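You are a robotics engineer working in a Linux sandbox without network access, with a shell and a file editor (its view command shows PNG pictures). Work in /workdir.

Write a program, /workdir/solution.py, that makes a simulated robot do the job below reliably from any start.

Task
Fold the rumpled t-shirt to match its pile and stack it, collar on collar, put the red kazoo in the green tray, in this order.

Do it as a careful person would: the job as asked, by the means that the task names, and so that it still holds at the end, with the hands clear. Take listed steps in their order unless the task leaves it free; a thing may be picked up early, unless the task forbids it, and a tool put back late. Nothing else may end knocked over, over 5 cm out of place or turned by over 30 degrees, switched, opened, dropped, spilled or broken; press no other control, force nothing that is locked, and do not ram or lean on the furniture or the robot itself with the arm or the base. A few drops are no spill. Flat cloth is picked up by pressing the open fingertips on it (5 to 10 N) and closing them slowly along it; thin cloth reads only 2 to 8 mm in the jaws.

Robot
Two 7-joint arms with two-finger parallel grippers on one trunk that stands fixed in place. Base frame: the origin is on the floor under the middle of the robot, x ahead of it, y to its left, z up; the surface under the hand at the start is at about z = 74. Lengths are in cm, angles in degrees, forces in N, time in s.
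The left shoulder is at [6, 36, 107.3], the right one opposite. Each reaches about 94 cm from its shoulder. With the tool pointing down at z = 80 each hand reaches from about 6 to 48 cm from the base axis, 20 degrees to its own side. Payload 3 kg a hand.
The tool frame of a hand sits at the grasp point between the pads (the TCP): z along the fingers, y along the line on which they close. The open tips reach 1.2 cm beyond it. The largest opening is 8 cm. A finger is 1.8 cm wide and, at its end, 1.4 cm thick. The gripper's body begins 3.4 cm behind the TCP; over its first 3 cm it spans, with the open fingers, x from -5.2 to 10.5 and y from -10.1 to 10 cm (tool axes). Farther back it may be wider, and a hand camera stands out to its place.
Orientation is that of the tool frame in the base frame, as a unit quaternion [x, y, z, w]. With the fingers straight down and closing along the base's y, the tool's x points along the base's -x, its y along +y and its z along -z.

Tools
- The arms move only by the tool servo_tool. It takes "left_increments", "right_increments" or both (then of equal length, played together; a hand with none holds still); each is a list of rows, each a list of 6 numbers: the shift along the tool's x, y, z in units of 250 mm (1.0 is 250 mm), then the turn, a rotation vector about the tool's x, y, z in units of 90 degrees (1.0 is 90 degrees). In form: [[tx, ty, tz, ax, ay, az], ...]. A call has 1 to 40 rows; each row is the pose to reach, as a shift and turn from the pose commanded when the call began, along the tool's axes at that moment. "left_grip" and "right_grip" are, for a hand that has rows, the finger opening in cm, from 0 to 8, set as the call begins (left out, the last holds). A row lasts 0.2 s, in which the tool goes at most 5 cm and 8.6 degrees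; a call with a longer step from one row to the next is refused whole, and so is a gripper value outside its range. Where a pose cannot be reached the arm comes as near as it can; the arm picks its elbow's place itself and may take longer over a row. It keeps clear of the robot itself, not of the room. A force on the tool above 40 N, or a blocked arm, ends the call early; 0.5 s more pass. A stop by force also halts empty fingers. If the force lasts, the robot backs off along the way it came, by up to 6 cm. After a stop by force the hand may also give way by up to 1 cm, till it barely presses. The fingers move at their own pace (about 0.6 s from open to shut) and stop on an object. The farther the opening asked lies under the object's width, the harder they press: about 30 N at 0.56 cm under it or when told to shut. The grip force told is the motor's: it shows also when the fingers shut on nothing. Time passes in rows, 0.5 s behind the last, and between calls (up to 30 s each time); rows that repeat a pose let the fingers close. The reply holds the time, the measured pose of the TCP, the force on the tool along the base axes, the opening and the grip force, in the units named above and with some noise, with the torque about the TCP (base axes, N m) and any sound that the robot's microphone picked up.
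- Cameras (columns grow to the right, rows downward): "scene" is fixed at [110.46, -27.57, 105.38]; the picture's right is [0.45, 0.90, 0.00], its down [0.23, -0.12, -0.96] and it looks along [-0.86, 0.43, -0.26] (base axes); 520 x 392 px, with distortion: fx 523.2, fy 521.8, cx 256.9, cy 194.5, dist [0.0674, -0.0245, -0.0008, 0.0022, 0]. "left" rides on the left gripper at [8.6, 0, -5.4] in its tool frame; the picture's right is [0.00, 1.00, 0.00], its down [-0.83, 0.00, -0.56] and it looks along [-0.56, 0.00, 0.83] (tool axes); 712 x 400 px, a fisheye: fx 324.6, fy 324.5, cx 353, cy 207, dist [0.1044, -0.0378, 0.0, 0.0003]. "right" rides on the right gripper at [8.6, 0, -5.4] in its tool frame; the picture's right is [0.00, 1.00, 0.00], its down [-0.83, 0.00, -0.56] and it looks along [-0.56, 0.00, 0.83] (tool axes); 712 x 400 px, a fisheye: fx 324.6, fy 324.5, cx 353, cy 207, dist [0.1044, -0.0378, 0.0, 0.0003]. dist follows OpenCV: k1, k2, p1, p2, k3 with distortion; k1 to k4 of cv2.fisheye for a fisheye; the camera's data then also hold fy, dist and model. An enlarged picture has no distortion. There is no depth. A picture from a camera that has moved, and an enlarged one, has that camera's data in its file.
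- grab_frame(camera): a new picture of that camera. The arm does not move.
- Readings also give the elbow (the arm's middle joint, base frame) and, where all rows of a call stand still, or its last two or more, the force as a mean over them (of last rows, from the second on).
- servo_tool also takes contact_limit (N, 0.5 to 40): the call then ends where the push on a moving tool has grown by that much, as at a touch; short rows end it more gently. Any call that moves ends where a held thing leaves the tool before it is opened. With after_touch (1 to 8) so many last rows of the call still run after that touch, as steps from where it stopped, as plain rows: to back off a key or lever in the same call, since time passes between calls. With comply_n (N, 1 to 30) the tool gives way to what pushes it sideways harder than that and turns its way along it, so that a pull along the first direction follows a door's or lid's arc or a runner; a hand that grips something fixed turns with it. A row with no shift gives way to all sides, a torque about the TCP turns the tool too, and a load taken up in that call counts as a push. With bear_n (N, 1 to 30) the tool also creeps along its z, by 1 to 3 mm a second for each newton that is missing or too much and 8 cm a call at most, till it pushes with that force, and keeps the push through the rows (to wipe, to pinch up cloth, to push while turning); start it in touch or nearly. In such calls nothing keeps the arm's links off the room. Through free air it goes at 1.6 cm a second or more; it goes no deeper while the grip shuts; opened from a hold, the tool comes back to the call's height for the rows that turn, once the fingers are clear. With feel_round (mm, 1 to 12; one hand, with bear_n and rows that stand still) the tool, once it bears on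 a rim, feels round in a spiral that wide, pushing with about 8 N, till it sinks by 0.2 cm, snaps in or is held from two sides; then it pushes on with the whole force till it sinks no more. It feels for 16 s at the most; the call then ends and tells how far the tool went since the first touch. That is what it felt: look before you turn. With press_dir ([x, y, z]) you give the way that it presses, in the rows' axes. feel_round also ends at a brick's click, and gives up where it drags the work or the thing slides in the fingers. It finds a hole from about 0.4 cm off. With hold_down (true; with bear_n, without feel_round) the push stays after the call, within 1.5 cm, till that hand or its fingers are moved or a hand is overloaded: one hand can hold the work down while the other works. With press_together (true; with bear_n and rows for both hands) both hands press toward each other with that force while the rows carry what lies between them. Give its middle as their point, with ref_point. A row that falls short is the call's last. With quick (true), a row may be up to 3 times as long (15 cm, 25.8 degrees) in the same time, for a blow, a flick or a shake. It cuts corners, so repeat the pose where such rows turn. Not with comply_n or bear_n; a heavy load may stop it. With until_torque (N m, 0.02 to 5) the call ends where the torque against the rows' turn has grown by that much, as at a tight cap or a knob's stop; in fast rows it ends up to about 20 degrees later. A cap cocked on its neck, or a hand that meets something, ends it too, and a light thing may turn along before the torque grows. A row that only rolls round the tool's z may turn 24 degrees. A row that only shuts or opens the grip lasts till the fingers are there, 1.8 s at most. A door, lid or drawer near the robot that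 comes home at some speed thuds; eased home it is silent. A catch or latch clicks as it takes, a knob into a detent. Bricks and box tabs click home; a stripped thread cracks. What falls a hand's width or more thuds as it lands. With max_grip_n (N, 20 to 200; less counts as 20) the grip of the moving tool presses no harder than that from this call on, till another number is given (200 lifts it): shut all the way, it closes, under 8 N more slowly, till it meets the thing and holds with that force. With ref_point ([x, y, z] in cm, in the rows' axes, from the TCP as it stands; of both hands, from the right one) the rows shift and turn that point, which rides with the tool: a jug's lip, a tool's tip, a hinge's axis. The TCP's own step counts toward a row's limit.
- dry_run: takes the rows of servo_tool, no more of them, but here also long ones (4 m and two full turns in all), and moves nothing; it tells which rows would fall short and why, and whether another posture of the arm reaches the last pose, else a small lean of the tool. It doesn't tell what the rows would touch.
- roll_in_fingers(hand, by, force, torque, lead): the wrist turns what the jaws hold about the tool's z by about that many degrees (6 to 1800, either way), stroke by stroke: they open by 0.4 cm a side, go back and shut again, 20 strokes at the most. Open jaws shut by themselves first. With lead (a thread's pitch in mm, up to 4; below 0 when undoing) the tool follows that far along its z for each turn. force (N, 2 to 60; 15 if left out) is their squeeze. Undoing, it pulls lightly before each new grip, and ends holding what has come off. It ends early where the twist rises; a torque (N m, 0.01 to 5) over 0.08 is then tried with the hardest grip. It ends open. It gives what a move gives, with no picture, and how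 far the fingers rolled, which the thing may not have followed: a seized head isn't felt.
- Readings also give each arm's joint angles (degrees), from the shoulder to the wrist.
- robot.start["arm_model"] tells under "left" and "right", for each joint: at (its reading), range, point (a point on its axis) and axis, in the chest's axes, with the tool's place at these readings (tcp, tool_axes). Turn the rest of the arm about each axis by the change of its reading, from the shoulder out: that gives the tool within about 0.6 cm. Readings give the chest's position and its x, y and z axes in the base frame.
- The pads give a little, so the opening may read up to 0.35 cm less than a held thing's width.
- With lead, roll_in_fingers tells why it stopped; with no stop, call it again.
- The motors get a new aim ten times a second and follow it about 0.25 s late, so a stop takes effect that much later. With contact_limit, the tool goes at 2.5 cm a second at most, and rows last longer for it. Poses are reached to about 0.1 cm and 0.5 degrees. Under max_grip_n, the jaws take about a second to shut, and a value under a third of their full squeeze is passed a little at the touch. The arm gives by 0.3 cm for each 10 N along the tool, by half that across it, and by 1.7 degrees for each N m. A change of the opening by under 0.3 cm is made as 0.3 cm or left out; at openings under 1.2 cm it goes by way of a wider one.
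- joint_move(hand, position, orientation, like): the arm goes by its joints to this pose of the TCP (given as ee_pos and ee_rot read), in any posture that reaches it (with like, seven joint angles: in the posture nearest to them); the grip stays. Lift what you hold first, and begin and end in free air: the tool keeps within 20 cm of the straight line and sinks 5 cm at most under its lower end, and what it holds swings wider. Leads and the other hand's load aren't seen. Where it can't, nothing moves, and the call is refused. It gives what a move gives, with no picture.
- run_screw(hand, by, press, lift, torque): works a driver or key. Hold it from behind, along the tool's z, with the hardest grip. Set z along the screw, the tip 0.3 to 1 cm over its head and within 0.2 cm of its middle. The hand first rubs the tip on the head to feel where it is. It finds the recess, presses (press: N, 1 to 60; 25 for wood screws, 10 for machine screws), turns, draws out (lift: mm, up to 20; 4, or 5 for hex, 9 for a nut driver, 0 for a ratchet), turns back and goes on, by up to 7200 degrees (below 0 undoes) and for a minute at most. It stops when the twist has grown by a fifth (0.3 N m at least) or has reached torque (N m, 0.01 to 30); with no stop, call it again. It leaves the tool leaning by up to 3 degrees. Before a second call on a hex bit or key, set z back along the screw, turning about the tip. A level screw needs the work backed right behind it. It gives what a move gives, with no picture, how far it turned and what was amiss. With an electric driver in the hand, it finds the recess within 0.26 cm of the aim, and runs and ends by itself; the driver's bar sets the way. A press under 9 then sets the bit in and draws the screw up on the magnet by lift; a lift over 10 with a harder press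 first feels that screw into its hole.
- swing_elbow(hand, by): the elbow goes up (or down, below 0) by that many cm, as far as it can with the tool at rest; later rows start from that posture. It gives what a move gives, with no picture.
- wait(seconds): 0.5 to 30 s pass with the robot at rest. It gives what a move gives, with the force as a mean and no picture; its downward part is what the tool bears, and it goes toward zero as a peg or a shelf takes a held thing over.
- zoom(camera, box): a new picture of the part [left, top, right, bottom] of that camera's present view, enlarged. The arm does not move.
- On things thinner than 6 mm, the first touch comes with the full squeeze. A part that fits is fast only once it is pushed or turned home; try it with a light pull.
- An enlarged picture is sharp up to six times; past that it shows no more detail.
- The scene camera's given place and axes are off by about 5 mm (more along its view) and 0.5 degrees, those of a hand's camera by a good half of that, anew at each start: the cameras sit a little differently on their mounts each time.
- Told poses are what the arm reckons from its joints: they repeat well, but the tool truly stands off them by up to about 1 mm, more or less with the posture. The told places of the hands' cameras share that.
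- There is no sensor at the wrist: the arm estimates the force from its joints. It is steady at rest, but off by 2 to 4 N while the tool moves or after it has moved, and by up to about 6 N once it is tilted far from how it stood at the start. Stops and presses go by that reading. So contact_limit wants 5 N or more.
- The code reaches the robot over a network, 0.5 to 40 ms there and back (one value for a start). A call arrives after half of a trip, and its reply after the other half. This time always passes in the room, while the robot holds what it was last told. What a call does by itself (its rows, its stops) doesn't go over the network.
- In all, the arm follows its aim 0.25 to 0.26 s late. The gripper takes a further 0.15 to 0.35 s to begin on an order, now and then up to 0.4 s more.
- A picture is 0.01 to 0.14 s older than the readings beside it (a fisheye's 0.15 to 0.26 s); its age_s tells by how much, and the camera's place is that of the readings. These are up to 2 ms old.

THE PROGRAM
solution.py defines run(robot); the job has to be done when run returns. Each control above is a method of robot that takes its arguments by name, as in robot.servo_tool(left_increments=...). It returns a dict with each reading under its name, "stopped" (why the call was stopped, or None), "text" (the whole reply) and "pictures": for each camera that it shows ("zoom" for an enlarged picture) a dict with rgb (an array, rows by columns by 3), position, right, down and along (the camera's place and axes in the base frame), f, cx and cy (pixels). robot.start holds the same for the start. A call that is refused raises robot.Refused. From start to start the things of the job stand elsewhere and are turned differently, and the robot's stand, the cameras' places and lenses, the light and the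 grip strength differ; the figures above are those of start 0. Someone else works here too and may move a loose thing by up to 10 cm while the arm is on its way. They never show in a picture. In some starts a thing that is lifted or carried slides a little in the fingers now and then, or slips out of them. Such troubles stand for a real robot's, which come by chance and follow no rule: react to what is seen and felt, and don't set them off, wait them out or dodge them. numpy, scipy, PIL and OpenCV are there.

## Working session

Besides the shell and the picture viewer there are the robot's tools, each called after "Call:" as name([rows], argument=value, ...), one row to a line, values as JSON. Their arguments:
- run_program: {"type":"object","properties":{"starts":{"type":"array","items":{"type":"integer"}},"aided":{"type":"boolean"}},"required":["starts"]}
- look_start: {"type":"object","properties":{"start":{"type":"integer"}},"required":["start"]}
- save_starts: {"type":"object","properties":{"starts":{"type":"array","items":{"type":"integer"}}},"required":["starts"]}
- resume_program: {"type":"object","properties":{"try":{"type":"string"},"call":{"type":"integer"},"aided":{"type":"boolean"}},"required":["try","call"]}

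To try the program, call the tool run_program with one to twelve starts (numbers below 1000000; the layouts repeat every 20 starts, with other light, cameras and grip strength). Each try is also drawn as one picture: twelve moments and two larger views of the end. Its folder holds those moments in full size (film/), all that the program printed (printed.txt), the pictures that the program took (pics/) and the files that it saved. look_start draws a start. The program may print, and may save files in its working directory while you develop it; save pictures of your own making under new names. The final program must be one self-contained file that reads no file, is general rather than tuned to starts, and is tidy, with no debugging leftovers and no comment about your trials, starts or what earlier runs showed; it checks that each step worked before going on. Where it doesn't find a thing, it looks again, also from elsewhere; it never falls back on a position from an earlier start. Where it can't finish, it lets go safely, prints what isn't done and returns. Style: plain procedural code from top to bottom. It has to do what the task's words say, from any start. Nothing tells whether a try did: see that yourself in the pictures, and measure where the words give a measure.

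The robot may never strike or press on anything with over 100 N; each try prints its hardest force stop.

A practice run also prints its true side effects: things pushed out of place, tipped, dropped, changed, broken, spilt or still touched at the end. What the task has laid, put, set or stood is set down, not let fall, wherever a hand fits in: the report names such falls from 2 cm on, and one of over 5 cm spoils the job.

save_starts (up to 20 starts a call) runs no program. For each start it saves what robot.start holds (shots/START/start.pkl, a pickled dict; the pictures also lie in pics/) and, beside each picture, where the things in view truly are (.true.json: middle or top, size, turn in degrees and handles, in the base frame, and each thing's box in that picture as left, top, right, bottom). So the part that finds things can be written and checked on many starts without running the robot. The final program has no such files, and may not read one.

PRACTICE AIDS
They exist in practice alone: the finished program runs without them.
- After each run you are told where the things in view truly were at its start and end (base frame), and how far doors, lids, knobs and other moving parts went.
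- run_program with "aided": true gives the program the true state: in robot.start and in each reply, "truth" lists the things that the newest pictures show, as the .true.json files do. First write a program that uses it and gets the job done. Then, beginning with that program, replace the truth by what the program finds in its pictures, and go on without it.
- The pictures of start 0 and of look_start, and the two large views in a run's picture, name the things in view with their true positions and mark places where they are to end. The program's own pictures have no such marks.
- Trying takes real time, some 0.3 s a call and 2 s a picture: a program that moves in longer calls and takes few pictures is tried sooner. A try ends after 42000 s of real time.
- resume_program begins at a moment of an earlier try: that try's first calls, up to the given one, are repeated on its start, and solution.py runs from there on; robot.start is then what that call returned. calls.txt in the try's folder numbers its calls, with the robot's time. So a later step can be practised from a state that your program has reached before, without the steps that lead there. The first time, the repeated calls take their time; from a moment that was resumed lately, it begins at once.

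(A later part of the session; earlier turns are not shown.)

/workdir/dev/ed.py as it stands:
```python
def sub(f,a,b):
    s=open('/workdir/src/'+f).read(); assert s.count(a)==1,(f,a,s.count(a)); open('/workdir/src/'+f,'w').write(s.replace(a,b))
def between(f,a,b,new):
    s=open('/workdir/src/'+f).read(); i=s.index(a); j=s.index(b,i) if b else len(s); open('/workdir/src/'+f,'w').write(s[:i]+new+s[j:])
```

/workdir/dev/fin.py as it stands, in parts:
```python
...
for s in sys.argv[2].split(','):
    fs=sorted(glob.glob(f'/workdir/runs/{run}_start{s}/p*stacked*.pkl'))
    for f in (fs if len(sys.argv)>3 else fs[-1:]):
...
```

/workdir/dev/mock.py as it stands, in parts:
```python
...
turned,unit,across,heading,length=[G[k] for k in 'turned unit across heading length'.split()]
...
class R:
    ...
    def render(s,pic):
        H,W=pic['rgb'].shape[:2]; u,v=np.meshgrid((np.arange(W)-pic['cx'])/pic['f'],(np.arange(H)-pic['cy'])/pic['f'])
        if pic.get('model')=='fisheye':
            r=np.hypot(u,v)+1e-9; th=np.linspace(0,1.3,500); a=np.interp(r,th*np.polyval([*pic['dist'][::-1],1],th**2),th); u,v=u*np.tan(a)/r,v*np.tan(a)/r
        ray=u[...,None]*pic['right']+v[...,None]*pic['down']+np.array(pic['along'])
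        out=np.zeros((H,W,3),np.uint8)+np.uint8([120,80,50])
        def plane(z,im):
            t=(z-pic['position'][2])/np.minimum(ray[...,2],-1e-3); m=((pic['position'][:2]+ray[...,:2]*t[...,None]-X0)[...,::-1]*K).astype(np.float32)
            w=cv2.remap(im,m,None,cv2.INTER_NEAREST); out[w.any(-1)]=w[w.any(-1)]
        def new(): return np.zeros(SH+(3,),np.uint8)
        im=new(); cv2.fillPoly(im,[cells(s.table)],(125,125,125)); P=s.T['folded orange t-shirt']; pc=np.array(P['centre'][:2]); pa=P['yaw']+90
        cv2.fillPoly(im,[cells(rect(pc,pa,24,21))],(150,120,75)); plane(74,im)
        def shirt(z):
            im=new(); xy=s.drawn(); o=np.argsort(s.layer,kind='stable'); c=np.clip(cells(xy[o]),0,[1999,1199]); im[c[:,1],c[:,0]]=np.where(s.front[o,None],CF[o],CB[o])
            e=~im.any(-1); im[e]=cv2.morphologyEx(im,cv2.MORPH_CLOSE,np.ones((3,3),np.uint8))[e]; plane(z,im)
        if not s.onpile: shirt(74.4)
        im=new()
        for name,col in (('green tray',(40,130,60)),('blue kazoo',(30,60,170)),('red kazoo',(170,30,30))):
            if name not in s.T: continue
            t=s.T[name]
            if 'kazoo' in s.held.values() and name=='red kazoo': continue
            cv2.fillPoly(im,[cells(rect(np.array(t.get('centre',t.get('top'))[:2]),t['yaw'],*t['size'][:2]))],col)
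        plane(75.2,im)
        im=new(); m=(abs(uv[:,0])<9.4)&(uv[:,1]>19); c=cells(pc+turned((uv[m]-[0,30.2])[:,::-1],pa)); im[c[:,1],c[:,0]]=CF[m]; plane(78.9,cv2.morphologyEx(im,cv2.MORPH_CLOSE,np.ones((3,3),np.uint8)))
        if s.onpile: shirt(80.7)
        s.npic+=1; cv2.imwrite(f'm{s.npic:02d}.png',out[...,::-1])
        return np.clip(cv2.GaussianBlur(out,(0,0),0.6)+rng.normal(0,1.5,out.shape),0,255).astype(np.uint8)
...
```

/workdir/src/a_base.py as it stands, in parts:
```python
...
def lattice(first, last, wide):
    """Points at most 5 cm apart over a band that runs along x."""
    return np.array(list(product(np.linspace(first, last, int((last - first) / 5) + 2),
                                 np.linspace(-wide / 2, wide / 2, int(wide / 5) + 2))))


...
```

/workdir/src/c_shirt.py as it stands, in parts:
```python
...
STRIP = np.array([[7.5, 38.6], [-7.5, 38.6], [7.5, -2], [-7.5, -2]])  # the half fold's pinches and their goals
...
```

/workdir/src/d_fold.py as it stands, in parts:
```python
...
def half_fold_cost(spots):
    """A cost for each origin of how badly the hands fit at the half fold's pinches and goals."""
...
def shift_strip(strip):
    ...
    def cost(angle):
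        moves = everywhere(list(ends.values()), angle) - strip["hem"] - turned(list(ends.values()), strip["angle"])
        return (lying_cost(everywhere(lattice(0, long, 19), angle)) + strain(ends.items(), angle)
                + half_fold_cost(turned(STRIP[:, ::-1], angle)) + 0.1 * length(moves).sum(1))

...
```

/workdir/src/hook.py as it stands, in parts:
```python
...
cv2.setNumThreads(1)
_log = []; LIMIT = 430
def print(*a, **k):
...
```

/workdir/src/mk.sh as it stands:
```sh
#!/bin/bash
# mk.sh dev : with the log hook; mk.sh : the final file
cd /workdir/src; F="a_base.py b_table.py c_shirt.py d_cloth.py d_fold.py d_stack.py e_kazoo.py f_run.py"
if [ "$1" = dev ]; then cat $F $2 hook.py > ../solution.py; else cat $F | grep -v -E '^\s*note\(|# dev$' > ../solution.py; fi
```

```bash
cd /workdir && python3 - <<'E'
exec(open('dev/ed.py').read())
sub('d_fold.py','''                + half_fold_cost(turned(STRIP[:, ::-1], angle)) + 0.1''','''                + 2 * half_fold_cost(turned(STRIP[:, ::-1], angle)) + 0.1''')
E
(time python3 dev/plan.py 3,13,19) 2>&1 | cut -c1-260; sed -i 's/p\*stacked\*/p*lies_true*/' dev/fin.py; src/mk.sh dev; (python3 dev/mock.py 0 > /tmp/m0.txt 2>&1 &  python3 dev/mock.py 13 > /tmp/m13.txt 2>&1; wait); cut -c1-200 /tmp/m0.txt /tmp/m13.txt
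```

```text
 3 | l+1 c  42 a  72 ok1>26:8    far 79 rm 2.0 in 0.8 | l-1 c  21 a 108 ok4>26:8    far 75 rm 2.6 in 1.8 | r+1 c  31 a -72 ok1>-154:7  far 78 rm 2.8 in 0.8 | r-1 c  26 a -84 ok0>-154:7  far 79 rm 3.2 in 1.8
13 | l+1 c  78 a  96 ok8         far 80 rm 2.4 in-1.4 | l-1 c  31 a 116 ok4>26:8    far 77 rm 2.1 in 3.6 | r+1 c  42 a -64 ok0>-146:7  far 77 rm 3.0 in 1.6 | r-1 c  35 a -76 ok0>-146:8  far 75 rm 1.6 in 2.2
19 | l+1 c  76 a 104 ok0>26:8    far 78 rm 2.2 in-0.2 | l-1 c  36 a 108 ok1>26:8    far 79 rm 2.3 in 3.4 | r+1 c  40 a -72 ok0>-138:7  far 74 rm 2.4 in 1.2 | r-1 c  31 a -76 ok1>-138:8  far 77 rm 2.4 in 4.0
1.4537014961242676

real	0m41.321s
user	0m37.678s
sys	0m1.589s
  lay cost 3.1 [43. -8.] -8 1
  lay cost 0.3 [71. -7.] 0 -1
  flat? [ 4.   1.2 99.   3. ] overlap 0.68 front False score 80 missing 176 out 0
  lay cost 14.2 [ 33. -14.] 8 1.0
  flat? [0.2 0.1 0.3 0.1] overlap 0.99 front True score 194 missing 0 out 0
  lay cost 13.6 [72. -2.] 24 -1.0
  lay cost 14.2 [ 33. -14.] 8 1.0
  flat? [0.1 0.2 0.1 0.3] overlap 0.99 front False score 174 missing 0 out 0
  side 1 {'left': [39.0, 8.0, 75.0, -84.0, 0.0, -0.0], 'right': [34.0, -21.0, 75.0, 96.0, -0.0, 0.0]}
  first crease excess [-0.1 -0. ] moved [-0. -0.]
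  side -1 {'left': [66.0, 11.0, 75.0, -84.0, 0.0, -0.0], 'right': [78.0, -16.0, 75.0, 96.0, -0.0, 0.0]}
  strip [52.9 11.1] -84.1 40.8 [[-8.6, -8.7, -8.8, -9.0, -9.0, -9.2, -9.3, -9.4, -9.6, -9.6, -9.8, -9.9], [8.6, 8.7, 8.8, 8.9, 9.0, 9.2, 9.2, 9.4, 9.6, 9.7, 9.8, 9.9]]
   pair [ 49. -28.  75. -39.  14. -11.] [ 65. -27.  75. 141. -14.  11.] 3.4 gathered [3.  2.3]
  packet {'angle': 96.2, 'long': 23.5, 'wide': 18.8, 'label': [-0.1, 0.1], 'middle': [53.3, 5.7]} print 97 end 11.6 fill 0.93
  drag cost 11.4 [[4.0, 9.0], [18.0, 0.0], [17.0, -62.0], [30.0, -45.0]]
  way 26 of 26 [[65, -4, 77, 48, 0, 0], [76, -11, 77, 52, 0, 0], [81, -21, 77, 39, 1, 0], [76, -32, 79, 11, 0, 0], [68, -40, 86, -15, 0, 0], [56, -50, 90, -35, 0, 0], [43, -55, 82, -55, 0, 0]]
  stacked [1.8 1.1] 3 misses [[0.7, 1.6], [1.7, 1.7], [1.9, 0.5], [0.9, 0.5]] out 0.0 disc [[0.27 0.27 0.28]] pile {'middle': array([ 51.57406998, -49.21149445]), 'angle': np.float64(-8.82037353515625
  kazoo (array([51.70568848, 23.97986984]), 11.37641716003418, 2.5166563987731934, 79.21571350097656) [0. 0.]
LAID [-14.   3.] [22. 30.] front True [65. -6.]
LAID [-14.   2.] [-23.  30.] front True [ 52. -11.]
LAID [-13.   1.] [-23.  30.] front False [ 55. -10.]
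FOLD [36.7 -6.2] [52.7 -5.2]
FOLD [72.1 -2.6] [56.5 -4.8]
FOLD [ 56.8 -27.5] [55.1 12.6]
DRAG True [ 51.8 -48.2] [51.6, -49.2]
kazoo at [36.9 21.5 76.1] 92 tray {'name': 'green tray', 'centre': [36.9, 21.5, 75.2], 'size': [16.0, 11.0, 2.5], 'yaw': -88.0, 'tilt': 0, 'foot_top_z': [74.0, 76.5]}
T 141.7 pics 15
  lay cost 15.1 [ 35. -18.] 0 1
  lay cost 0.4 [ 71. -12.] 0 -1
  flat? [99.   7.2  1.2  1.6] overlap 0.63 front False score 74 missing 201 out 5
  lay cost 85.4 [ 39. -21.] 24 1.0
  flat? [0.2 0.2 0.2 2.2] overlap 0.99 front False score 173 missing 0 out 0
  side -1 {'left': [35.0, -7.0, 75.0, -84.0, 0.0, -0.0], 'right': [45.0, -34.0, 75.0, 96.0, 1.0, -10.0]}
  first crease excess [-0.2 -0.2] moved [-0.1  0. ]
  side 1 {'left': [77.0, -2.0, 75.0, -69.0, 7.0, -19.0], 'right': [72.0, -31.0, 75.0, 96.0, -0.0, 0.0]}
  strip [ 58.2 -34.1] 95.8 40.8 [[-8.6, -8.6, -8.8, -8.9, -9.0, -9.2, -9.3, -9.4, -9.5, -9.7, -9.8, -9.9], [8.6, 8.7, 8.8, 8.9, 9.1, 9.2, 9.3, 9.4, 9.5, 9.7, 9.8, 9.9]]
  shift to [ 40.2 -22. ] 34.0 {'left': array([36.28751464, -7.44554097]), 'right': array([2.        , 6.26864846])}
  strip [ 40.2 -22. ] 34.1 40.8 [[-8.6, -8.7, -8.8, -8.9, -9.1, -9.2, -9.3, -9.5, -9.6, -9.7, -9.8, -9.9], [8.6, 8.7, 8.8, 8.9, 9.1, 9.2, 9.3, 9.4, 9.6, 9.7, 9.8, 9.9]]
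   pair [ 68.   6.  75. -86.   1. -18.] [77. -7. 75. 94. -1. 18.] 3.4 gathered [3.  1.6]
  packet {'angle': -145.5, 'long': 23.3, 'wide': 21.2, 'label': [-0.1, 1.2], 'middle': [44.2, -17.9]} print -146 end 13.0 fill 0.79
  AGAIN
  lay cost 15.1 [ 35. -18.] 0 1
  lay cost 0.4 [ 71. -12.] 0 -1
  flat? [ 7.9  7.2  2.9 99. ] overlap 0.63 front True score 82 missing 111 out 8
  lay cost 15.1 [ 35. -18.] 0 1
  lay cost 0.4 [ 71. -12.] 0 -1
  flat? [99.   7.7  1.1  1.7] overlap 0.62 front False score 71 missing 205 out 11
  lay cost 85.4 [ 39. -21.] 24 1.0
  flat? [0.1 0.2 0.1 2.2] overlap 0.99 front False score 172 missing 0 out 0
  side -1 {'left': [35.0, -7.0, 75.0, -84.0, 0.0, -0.0], 'right': [45.0, -34.0, 75.0, 96.0, 1.0, -10.0]}
  first crease excess [-0.1 -0. ] moved [0. 0.]
  side 1 {'left': [77.0, -2.0, 75.0, -84.0, 2.0, -20.0], 'right': [72.0, -31.0, 75.0, 96.0, -0.0, 0.0]}
  strip [ 58.3 -33.9] 96.2 40.8 [[-8.5, -8.7, -8.8, -8.9, -9.0, -9.2, -9.3, -9.4, -9.5, -9.6, -9.8, -9.9], [8.5, 8.7, 8.8, 8.9, 9.0, 9.2, 9.3, 9.4, 9.5, 9.7, 9.8, 9.9]]
  shift to [ 40.2 -22. ] 34.0 {'left': array([36.31267633, -7.4456362 ]), 'right': array([2.        , 6.26860614])}
  strip [ 40.2 -22. ] 34.0 40.8 [[-8.5, -8.7, -8.8, -8.9, -9.1, -9.2, -9.3, -9.4, -9.5, -9.7, -9.8, -9.9], [8.5, 8.7, 8.8, 8.9, 9.0, 9.2, 9.3, 9.4, 9.5, 9.7, 9.8, 9.9]]
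   pair [ 68.   6.  75. -85.   1. -18.] [77. -7. 75. 95. -1. 18.] 3.4 gathered [3.  1.6]
  packet {'angle': -145.2, 'long': 23.4, 'wide': 20.4, 'label': [-0.1, 0.7], 'middle': [44.6, -18.5]} print -144 end 13.9 fill 0.78
  AGAIN
  lay cost 15.1 [ 35. -18.] 0 1
  lay cost 0.4 [ 71. -12.] 0 -1
  flat? [ 0.3  0.3 99.  99. ] overlap 0.44 front True score 79 missing 392 out 129
  lay cost 37.6 [71. -4.] 32 -1.0
  flat? [0.1 0.2 0.1 0.3] overlap 0.99 front False score 174 missing 0 out 0
  side 1 {'left': [37.0, 2.0, 75.0, -76.0, 0.0, -0.0], 'right': [35.0, -27.0, 75.0, 104.0, -0.0, 0.0]}
  first crease excess [-0.1 -0.1] moved [-0. -0.]
  side -1 {'left': [63.0, 9.0, 75.0, -76.0, 0.0, -0.0], 'right': [78.0, -16.0, 75.0, 104.0, -0.0, 0.0]}
  strip [49.7  6.8] -75.8 40.8 [[-8.5, -8.6, -8.8, -9.0, -9.0, -9.2, -9.3, -9.4, -9.5, -9.7, -9.8, -9.9], [8.5, 8.7, 8.8, 8.9, 9.0, 9.2, 9.3, 9.4, 9.6, 9.7, 9.7, 9.9]]
  shift to [71.   3.2] -138.0 {'left': array([2.        , 6.26862756]), 'right': array([36.2999353 , -7.44558799])}
  strip [71.   3.2] -138.0 40.8 [[-8.5, -8.7, -8.8, -8.9, -9.1, -9.2, -9.2, -9.4, -9.5, -9.6, -9.7, -9.9], [8.5, 8.7, 8.8, 8.9, 9.0, 9.2, 9.3, 9.4, 9.5, 9.7, 9.7, 9.9]]
   pair [ 37. -17.  75. -90.   0. -22.] [ 47. -29.  75.  90.  -0.   8.] 3.4 gathered [3.  2.2]
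  packet {'angle': 41.7, 'long': 23.2, 'wide': 18.9, 'label': [-0.2, 0.2], 'middle': [66.6, -0.7]} print 42 end 11.7 fill 0.93
  drag cost 1.6 [[1.0, -1.0], [19.0, 0.0], [2.0, -4.0], [30.0, 0.0]]
  way 18 of 18 [[64, -14, 77, -11, 0, 0], [61, -26, 77, -11, 0, 0], [58, -37, 86, -15, 0, 0], [54, -50, 90, -15, 0, 0], [51, -63, 82, -15, 0, 0]]
  stacked [ 3.1 -0.7] -5 misses [[3.2, 1.8], [1.5, 1.7], [2.0, 0.4], [3.7, 0.3]] out 0.0 disc [[0.27 0.27 0.26]] pile {'middle': array([ 52.15592194, -52.22145081]), 'angle': np.float64(38.04706954956
  AGAIN
  lay cost 0.6 [ 37. -18.] 8 1
  lay cost 0.3 [71. -9.] 0 -1
  flat? [0.2 0.2 0.4 0.1] overlap 0.99 front True score 194 missing 0 out 0
  lay cost 86.2 [ 39. -21.] 24 1.0
  lay cost 46.6 [ 37. -16.] 8 1.0
  lay cost 16.1 [ 35. -18.] 0 1
  lay cost 0.4 [ 71. -12.] 0 -1
  flat? [99.   4.2  1.7  0.4] overlap 0.66 front True score 89 missing 207 out 0
  lay cost 34.0 [81. -7.] 8 -1.0
  flat? [0.3 0.1 0.4 0.2] overlap 0.99 front False score 174 missing 0 out 0
  side -1 {'left': [39.0, -11.0, 75.0, -64.0, 0.0, -0.0], 'right': [59.0, -32.0, 75.0, 116.0, 9.0, -18.0]}
  first crease excess [-0.1 -0.1] moved [-0.  0.]
  side 1 {'left': [79.0, 9.0, 75.0, -64.0, 4.0, -9.0], 'right': [84.0, -21.0, 75.0, 131.0, 13.0, -15.0]}
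  strip [ 72.2 -27.9] 116.2 40.8 [[-8.6, -8.6, -8.8, -8.9, -9.0, -9.2, -9.3, -9.4, -9.5, -9.6, -9.8, -9.9], [8.5, 8.7, 8.7, 8.9, 9.1, 9.2, 9.3, 9.4, 9.5, 9.6, 9.7, 9.9]]
  shift to [ 40.2 -22. ] 34.0 {'left': array([36.27778247, -7.4455041 ]), 'right': array([2.        , 6.26866484])}
  strip [ 40.2 -22. ] 34.0 40.8 [[-8.6, -8.7, -8.8, -8.9, -9.1, -9.2, -9.3, -9.4, -9.5, -9.7, -9.8, -9.9], [8.6, 8.7, 8.8, 8.9, 9.1, 9.2, 9.3, 9.4, 9.5, 9.7, 9.8, 9.9]]
   pair [ 68.   6.  75. -86.   1. -18.] [77. -7. 75. 94. -1. 18.] 3.4 gathered [3.  1.6]
  packet {'angle': -145.9, 'long': 23.4, 'wide': 22.1, 'label': [-0.1, 1.6], 'middle': [44.0, -17.5]} print -146 end 14.7 fill 0.72
  AGAIN
Stopped: dev time limit. Not done: fold the t-shirt and stack it on its pile; put the red kazoo in the green tray.
LAID [19. 32.] [-14.   1.] front False [ 66. -11.]
LAID [-23.  30.] [-13.   1.] front False [ 56. -13.]
FOLD [ 39.9 -20.5] [ 53.8 -18.5]
FOLD [ 74.4 -16.8] [ 58.4 -17.8]
SHIFT [ 56.9 -15. ] [ 56.4 -11.8] -62
FOLD [72.3 -0.3] [ 38.5 -21.1]
LAID [-13.   2.] [ 6. 39.] front False [ 68. -14.]
LAID [19. 33.] [-14.   1.] front False [ 66. -11.]
LAID [-23.  30.] [-13.   1.] front False [ 56. -13.]
FOLD [ 40.  -20.5] [ 53.9 -18.4]
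FOLD [ 74.3 -16.5] [ 58.4 -17.6]
SHIFT [ 56.8 -14.8] [ 56.4 -11.8] -62
FOLD [72.4 -0.3] [ 38.4 -21.3]
LAID [-13.   2.] [ 6. 40.] front False [ 68. -14.]
LAID [-14.   2.] [-23.  30.] front False [ 55. -14.]
FOLD [ 36.2 -12.7] [52.  -9.3]
FOLD [70.8 -3.9] [55.6 -8.4]
SHIFT [ 53.9 -11.9] [56.4 -9.2] -62
FOLD [ 42.2 -22.7] [73.2  2.2]
DRAG True [ 53.5 -51.7] [52.2, -52.2]
SET False [39.35716843 -8.55752369] [52.2, -52.2, 77.9]
LAID [-22.  30.] [ 8. 13.] front True [ 68. -16.]
LAID [-21.  30.] [13.  1.] front True [ 64. -12.]
LAID [22. 30.] [13.  1.] front False [63. -9.]
FOLD [ 49.4 -21.8] [ 63.3 -14.2]
FOLD [81.2 -6.1] [ 66.7 -12.5]
SHIFT [ 64.3 -10.5] [ 56.4 -11.8] -82
FOLD [72.3 -0.3] [ 38.5 -21.2]
T 482.8 pics 46
```

```bash
cd /workdir && (timeout 280 python3 dev/mock.py 2 5 0.002 > /tmp/m0.txt 2>&1 &  timeout 280 python3 dev/mock.py 7 3 0.002 > /tmp/m13.txt 2>&1; wait; timeout 280 python3 dev/mock.py 14 > /tmp/m1.txt 2>&1 &  timeout 280 python3 dev/mock.py 16 > /tmp/m2.txt 2>&1; wait); for f in m0 m13 m1 m2; do echo == $f; grep -E -A12 'Traceback' /tmp/$f.txt; grep -E 'AGAIN|Stopped|stacked|^T |SLIP|FAR|CLOSE|MISS|kazoo at|packet' /tmp/$f.txt | cut -c1-130; done
```

```text
== m0
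  packet {'angle': -129.4, 'long': 23.4, 'wide': 19.3, 'label': [-0.1, 0.2], 'middle': [50.7, -31.7]} print -129 end 11.7 fill 0.8
  stacked [1.4 1.7] 5 misses [[0.1, 2.7], [1.6, 2.7], [1.9, 0.7], [0.2, 0.7]] out 0.0 disc [[0.27 0.27 0.26]] pile {'middle': arra
  AGAIN
  packet {'angle': -129.3, 'long': 23.4, 'wide': 21.1, 'label': [-0.1, 1.2], 'middle': [49.9, -30.9]} print -130 end 12.2 fill 0.8
  packet {'angle': -128.7, 'long': 23.4, 'wide': 21.5, 'label': [-0.1, 1.3], 'middle': [49.7, -30.8]} print -130 end 15.0 fill 0.7
  AGAIN
Stopped: dev time limit. Not done: fold the t-shirt and stack it on its pile; put the red kazoo in the green tray.
SLIP
MISS right [ 49.33535868 -17.59816552  75.6       ]
SLIP
T 433.1 pics 40
== m13
  packet {'angle': 71.0, 'long': 23.4, 'wide': 18.9, 'label': [-0.1, 0.3], 'middle': [65.4, 1.3]} print 71 end 11.6 fill 0.93
  stacked [ 3.  -0.9] -6 misses [[3.3, 2.2], [1.2, 2.1], [1.7, 0.3], [3.7, 0.2]] out 0.0 disc [[0.27 0.27 0.27]] pile {'middle': a
  AGAIN
  packet {'angle': -146.3, 'long': 23.4, 'wide': 19.0, 'label': [-0.1, -0.0], 'middle': [42.0, -16.1]} print -146 end 11.6 fill 0.
  stacked [ 3.  -0.6] -6 misses [[3.4, 1.9], [1.3, 1.8], [1.6, 0.6], [3.6, 0.5]] out 0.0 disc [[0.27 0.27 0.27]] pile {'middle': a
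  AGAIN
  packet {'angle': -146.6, 'long': 23.3, 'wide': 18.9, 'label': [-0.1, 0.0], 'middle': [41.9, -15.7]} print -148 end 11.7 fill 0.9
  stacked [ 3.  -0.7] -8 misses [[3.6, 2.4], [0.9, 2.2], [1.5, 1.0], [4.1, 0.8]] out 0.0 disc [[0.27 0.26 0.27]] pile {'middle': a
  AGAIN
Stopped: dev time limit. Not done: fold the t-shirt and stack it on its pile; put the red kazoo in the green tray.
SLIP
T 448.4 pics 39
== m1
  packet {'angle': -154.1, 'long': 23.4, 'wide': 19.4, 'label': [-0.1, 0.1], 'middle': [39.6, -3.8]} print -154 end 18.0 fill 0.75
  AGAIN
  packet {'angle': -154.1, 'long': 23.4, 'wide': 21.7, 'label': [-0.1, 1.4], 'middle': [39.0, -2.8]} print -154 end 13.0 fill 0.79
  AGAIN
  packet {'angle': -154.1, 'long': 23.4, 'wide': 19.9, 'label': [-0.1, 0.4], 'middle': [39.5, -3.7]} print -154 end 13.6 fill 0.81
  stacked [2.3 0.4] -2 misses [[2.1, 0.0], [1.4, 0.0], [1.6, 0.8], [2.3, 0.8]] out 0.0 disc [[0.27 0.27 0.27]] pile {'middle': arr
kazoo at [36.2 29.8 76. ] 95 tray {'name': 'green tray', 'centre': [36.2, 29.8, 75.2], 'size': [16.0, 11.0, 2.5], 'yaw': -85.0, 't
T 389.6 pics 40
== m2
  packet {'angle': -138.3, 'long': 23.4, 'wide': 18.9, 'label': [-0.1, -0.0], 'middle': [45.6, -21.0]} print -138 end 11.6 fill 0.
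  stacked [1.8 1.2] 2 misses [[0.9, 1.6], [1.5, 1.6], [1.8, 0.8], [1.1, 0.8]] out 0.0 disc [[0.28 0.27 0.27]] pile {'middle': arra
kazoo at [36.2 16.2 76.1] 84 tray {'name': 'green tray', 'centre': [36.2, 16.2, 75.2], 'size': [16.0, 11.0, 2.5], 'yaw': -97.0, 't
T 140.8 pics 15
```

```bash
cd /workdir && ls /tmp/mock_start14/*.png | wc -l; grep -n -E 'PIC|packet|strip|pair|shift' /tmp/mock_start14/log.txt | cut -c1-140 | head -30; grep -E 'FOLD|SHIFT|LAID' /tmp/m1.txt | head; python3 - <<'E'
import cv2,glob,numpy as np
fs=sorted(glob.glob('/tmp/mock_start14/m*.png'))[3:15]
ims=[cv2.resize(cv2.imread(f),(400,300)) for f in fs]
cv2.imwrite('/workdir/dev/t.png',np.vstack([np.hstack(ims[k:k+4]) for k in range(0,12,4)]))
E
```

```text
40
2:[2] PIC survey cpu 0.0  PILE []
4:[4] PIC look<find_pile cpu 0.0  PILE []
6:[6] PIC see_shirt<spread<fold_and_stack cpu 0.0  PILE []
11:[12] PIC hang_and_spread<spread<fold_and_stack cpu 0.0  PILE []
21:[21] PIC see_shirt<spread<fold_and_stack cpu 0.0  PILE []
31:[30] PIC see_shirt<spread<fold_and_stack cpu 0.0  PILE []
39:[37] PIC see_shirt<fold_sides<fold_and_stack cpu 0.0  PILE []
46:[43] t73.7 n8 real0 cpu0.1 see_shirt<see_strip l[40.0,38.0,108.0] e[-0.0,-0.0,0.0] F[0,0,8] g8/1 J[0,0,0,0,0,0,0] E0 r[56.9,0.8,123.5] e[
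47:[44] PIC see_shirt<see_strip<fold_in_half cpu 0.0  PILE []
48:  strip [ 64.  -19.2] 100.0 40.8 [[-8.5, -8.6, -8.7, -8.9, -9.0, -9.2, -9.2, -9.4, -9.5, -9.6, -9.8, -9.8], [8.5, 8.7, 8.7, 8.9, 9.0, 9.1
49:  shift to [34.6 -6.6] 26.0 {'left': array([36.33517996, -7.44572126]), 'right': array([2.        , 6.26856833])}
50:[46] t77.6 n17 real0 cpu0.0 pinch<shift_strip<fold_in_half l[65.0,17.8,75.3] e[0.0,-0.0,0.0] F[0,0,8] g3/1 J[0,0,0,0,0,0,0] E0 r[57.4,-18
51:[47] t78.7 n3 real0 cpu0.0 nip<pinch<shift_strip l[65.0,17.8,76.8] e[0.0,-0.0,0.0] F[0,0,8] g0.3/1 J[0,0,0,0,0,0,0] E0 r[57.4,-18.4,76.9]
52:[48] t82.2 n15 real0 cpu0.0 shift_strip<fold_in_half<fold_and_stack l[70.5,2.6,76.6] e[0.0,-0.0,0.0] F[0,0,8] g0.3/1 J[0,0,0,0,0,0,0] E0 
53:[49] t83.5 n4 real0 cpu0.0 let_go<shift_strip<fold_in_half l[72.3,3.5,81.6] e[0.0,-0.0,0.0] F[0,0,8] g3.0/1 J[0,0,0,0,0,0,0] E0 r[31.9,-1
54:[50] t86.0 n10 real0 cpu0.0 see_shirt<see_strip l[40.0,38.0,108.0] e[0.0,-0.0,0.0] F[0,0,8] g8/1 J[0,0,0,0,0,0,0] E0 r[51.9,2.4,124.1] e[
55:[51] PIC see_shirt<see_strip<fold_in_half cpu 0.0  PILE []
56:  strip [34.6 -6.6] 25.9 40.8 [[-8.5, -8.6, -8.8, -8.8, -9.0, -9.1, -9.3, -9.4, -9.5, -9.6, -9.7, -9.8], [8.5, 8.6, 8.8, 8.9, 9.0, 9.1, 9
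57:   pair [ 66.  17.  75. -90.  -0. -18.] [73.  3. 75. 90.  0. 18.] 3.4 gathered [3.  1.4]
65:[60] PIC look<stack<fold_and_stack cpu 0.0  PILE []
66:[61] t102.0 n8 real0 cpu0.2 see_shirt<see_packet l[40.0,38.0,108.0] e[-0.0,-0.0,0.0] F[0,0,8] g8/1 J[0,0,0,0,0,0,0] E0 r[46.8,-3.5,111.8]
67:[62] PIC see_shirt<see_packet<stack cpu 0.0  PILE []
68:[63] t103.5 n5 real0 cpu0.1 see_shirt<see_packet l[40.0,38.0,108.0] e[-0.0,-0.0,0.0] F[0,0,8] g8/1 J[0,0,0,0,0,0,0] E0 r[45.4,-0.3,127.8]
69:[64] PIC see_shirt<see_packet<stack cpu 0.0  PILE []
70:  packet {'angle': -154.1, 'long': 23.4, 'wide': 19.4, 'label': [-0.1, 0.1], 'middle': [39.6, -3.8]} print -154 end 18.0 fill 0.75
73:[66] PIC see_shirt<spread<fold_and_stack cpu 0.0  PILE []
78:[72] PIC hang_and_spread<spread<fold_and_stack cpu 0.0  PILE []
88:[81] PIC see_shirt<spread<fold_and_stack cpu 0.0  PILE []
94:[87] PIC hang_and_spread<spread<fold_and_stack cpu 0.0  PILE []
104:[96] PIC see_shirt<spread<fold_and_stack cpu 0.0  PILE []
LAID [-21.  30.] [13.  1.] front True [63.  1.]
LAID [22. 30.] [12.  2.] front False [60.  1.]
FOLD [43.7 -7.1] [59.4 -3.7]
FOLD [78.7 -0.8] [63. -3.]
SHIFT [61.2 -0.3] [52.1  1.3] -74
FOLD [69.5 10.4] [33.1 -5.7]
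LAID [-13.   2.] [ 5. 39.] front False [67. -1.]
LAID [19. 32.] [-14.   1.] front False [65.  2.]
LAID [-23.  30.] [-13.   2.] front False [52. -0.]
FOLD [33.4 -2.3] [49.2 -4.5]
```

View /workdir/dev/t.png

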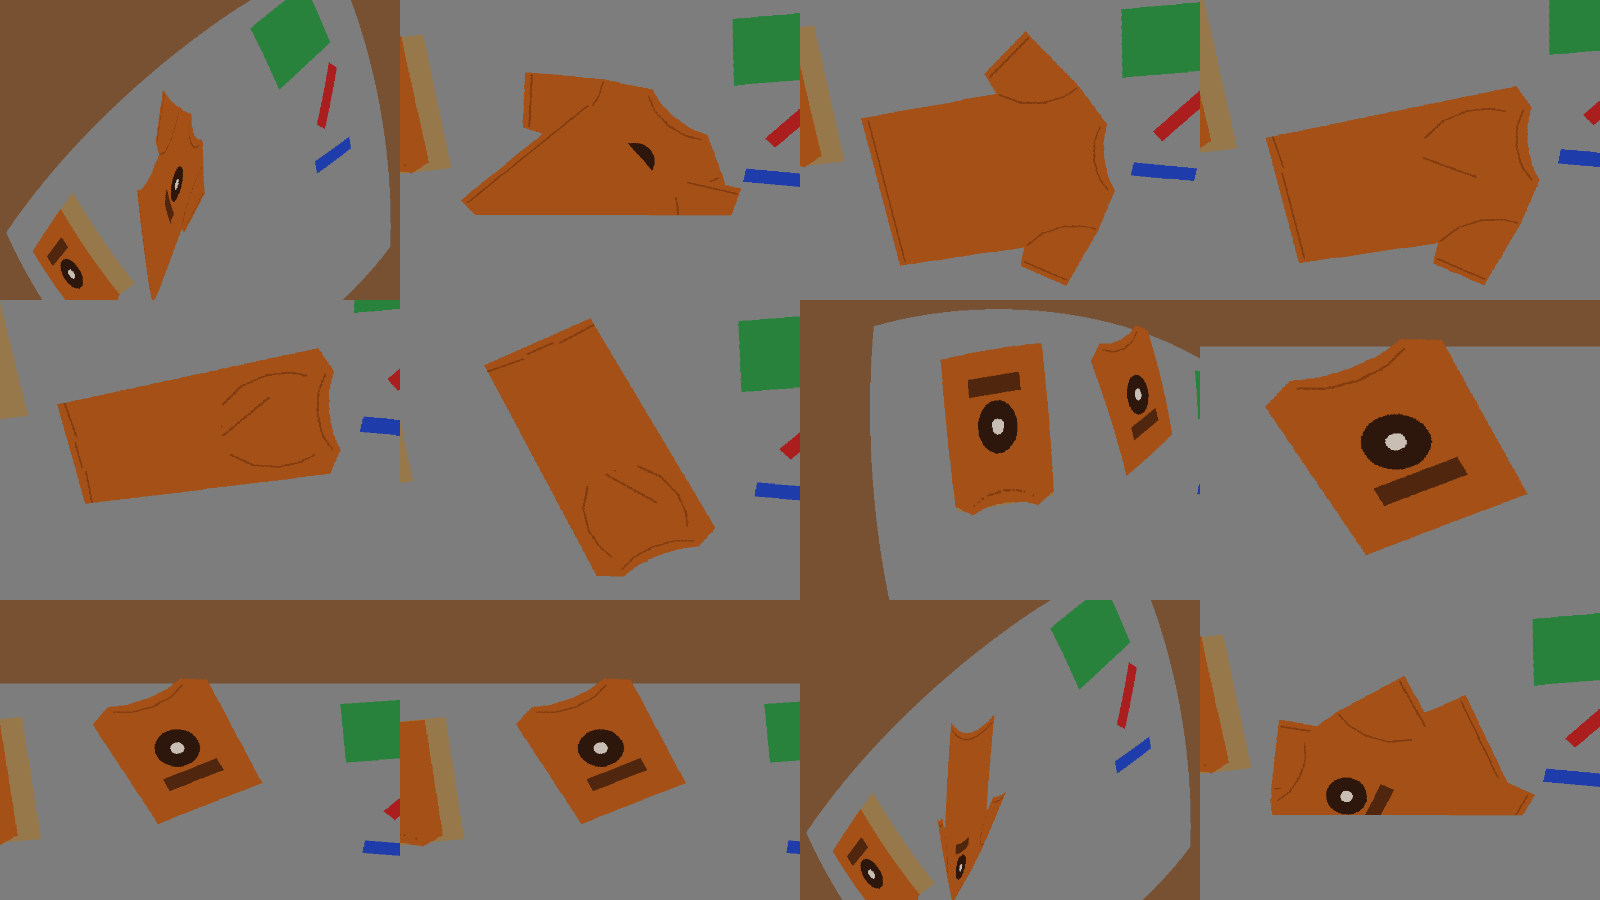

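```bash
cd /workdir && python3 - <<'E'
exec(open('dev/ed.py').read())
sub('d_fold.py','lattice(0, long, 19)','lattice(-3, long, 19)')
sub('hook.py','LIMIT = 430','LIMIT = 330')
E
sed -i 's/np.uint8(\[120,80,50\])/np.uint8([120,92,64])/' dev/mock.py
(time python3 dev/plan.py 3,6,14,19) 2>&1 | cut -c1-260; src/mk.sh dev; (timeout 280 python3 dev/mock.py 14 > /tmp/m1.txt 2>&1 &  timeout 280 python3 dev/mock.py 2 > /tmp/m2.txt 2>&1; wait); for f in m1 m2; do echo == $f; grep -E -A12 'Traceback' /tmp/$f.txt; grep -E 'AGAIN|Stopped|stacked|^T |SLIP|FAR|CLOSE|MISS|kazoo at|packet' /tmp/$f.txt | cut -c1-130; done
```

```text
 3 | l+1 c  42 a  72 ok1>26:8    far 79 rm 2.0 in 0.8 | l-1 c  21 a 108 ok4>26:7    far 75 rm 2.6 in 1.8 | r+1 c  31 a -72 ok1>-154:7  far 78 rm 2.8 in 0.8 | r-1 c  26 a -84 ok0>-154:7  far 79 rm 3.2 in 1.8
 6 | l+1 c  78 a  88 ok1>26:8    far 78 rm 2.0 in-0.6 | l-1 c  31 a 108 ok0>26:8    far 75 rm 1.7 in 2.0 | r+1 c  45 a -72 ok0>-154:7  far 77 rm 1.6 in 1.0 | r-1 c  43 a -76 ok0>-154:8  far 79 rm 2.5 in 2.4
14 | l+1 c  22 a  80 ok4>26:8    far 76 rm 3.4 in 2.0 | l-1 c  14 a 100 ok6>26:8    far 75 rm 3.9 in 4.4 | r+1 c  18 a -72 ok0>-154:8  far 74 rm 3.2 in 1.4 | r-1 c  14 a-108 ok8         far 74 rm 3.7 in 5.2
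19 | l+1 c  76 a 104 ok3>34:8    far 78 rm 2.2 in-0.2 | l-1 c  36 a 108 ok1>34:8    far 79 rm 2.3 in 3.4 | r+1 c  40 a -72 ok0>-146:8  far 74 rm 2.4 in 1.2 | r-1 c  31 a -76 ok0>-146:8  far 77 rm 2.4 in 4.0
1.4000978469848633

real	0m53.578s
user	0m49.854s
sys	0m2.002s
== m1
  packet {'angle': -154.1, 'long': 23.3, 'wide': 18.8, 'label': [-0.1, 0.0], 'middle': [41.1, -5.5]} print -154 end 11.6 fill 0.93
  stacked [1.8 1.2] 2 misses [[0.8, 1.6], [1.5, 1.6], [1.8, 0.8], [1.1, 0.8]] out 0.0 disc [[0.27 0.27 0.27]] pile {'middle': arra
kazoo at [36.2 29.8 76.1] 95 tray {'name': 'green tray', 'centre': [36.2, 29.8, 75.2], 'size': [16.0, 11.0, 2.5], 'yaw': -85.0, 't
T 137.7 pics 15
== m2
  packet {'angle': 58.5, 'long': 23.3, 'wide': 18.9, 'label': [-0.2, 0.2], 'middle': [67.7, -9.9]} print 59 end 11.8 fill 0.93
  stacked [1.4 1.7] 6 misses [[0.3, 2.8], [1.7, 2.9], [2.2, 0.5], [0.1, 0.4]] out 0.0 disc [[0.27 0.27 0.27]] pile {'middle': arra
  AGAIN
  packet {'angle': -130.3, 'long': 23.4, 'wide': 18.9, 'label': [-0.1, -0.0], 'middle': [50.8, -31.7]} print -130 end 11.6 fill 0.
  stacked [1.4 1.8] 5 misses [[0.2, 2.8], [1.5, 2.9], [1.9, 0.8], [0.2, 0.8]] out 0.0 disc [[0.27 0.27 0.27]] pile {'middle': arra
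  AGAIN
Stopped: dev time limit. Not done: fold the t-shirt and stack it on its pile; put the red kazoo in the green tray.
T 339.1 pics 29
```

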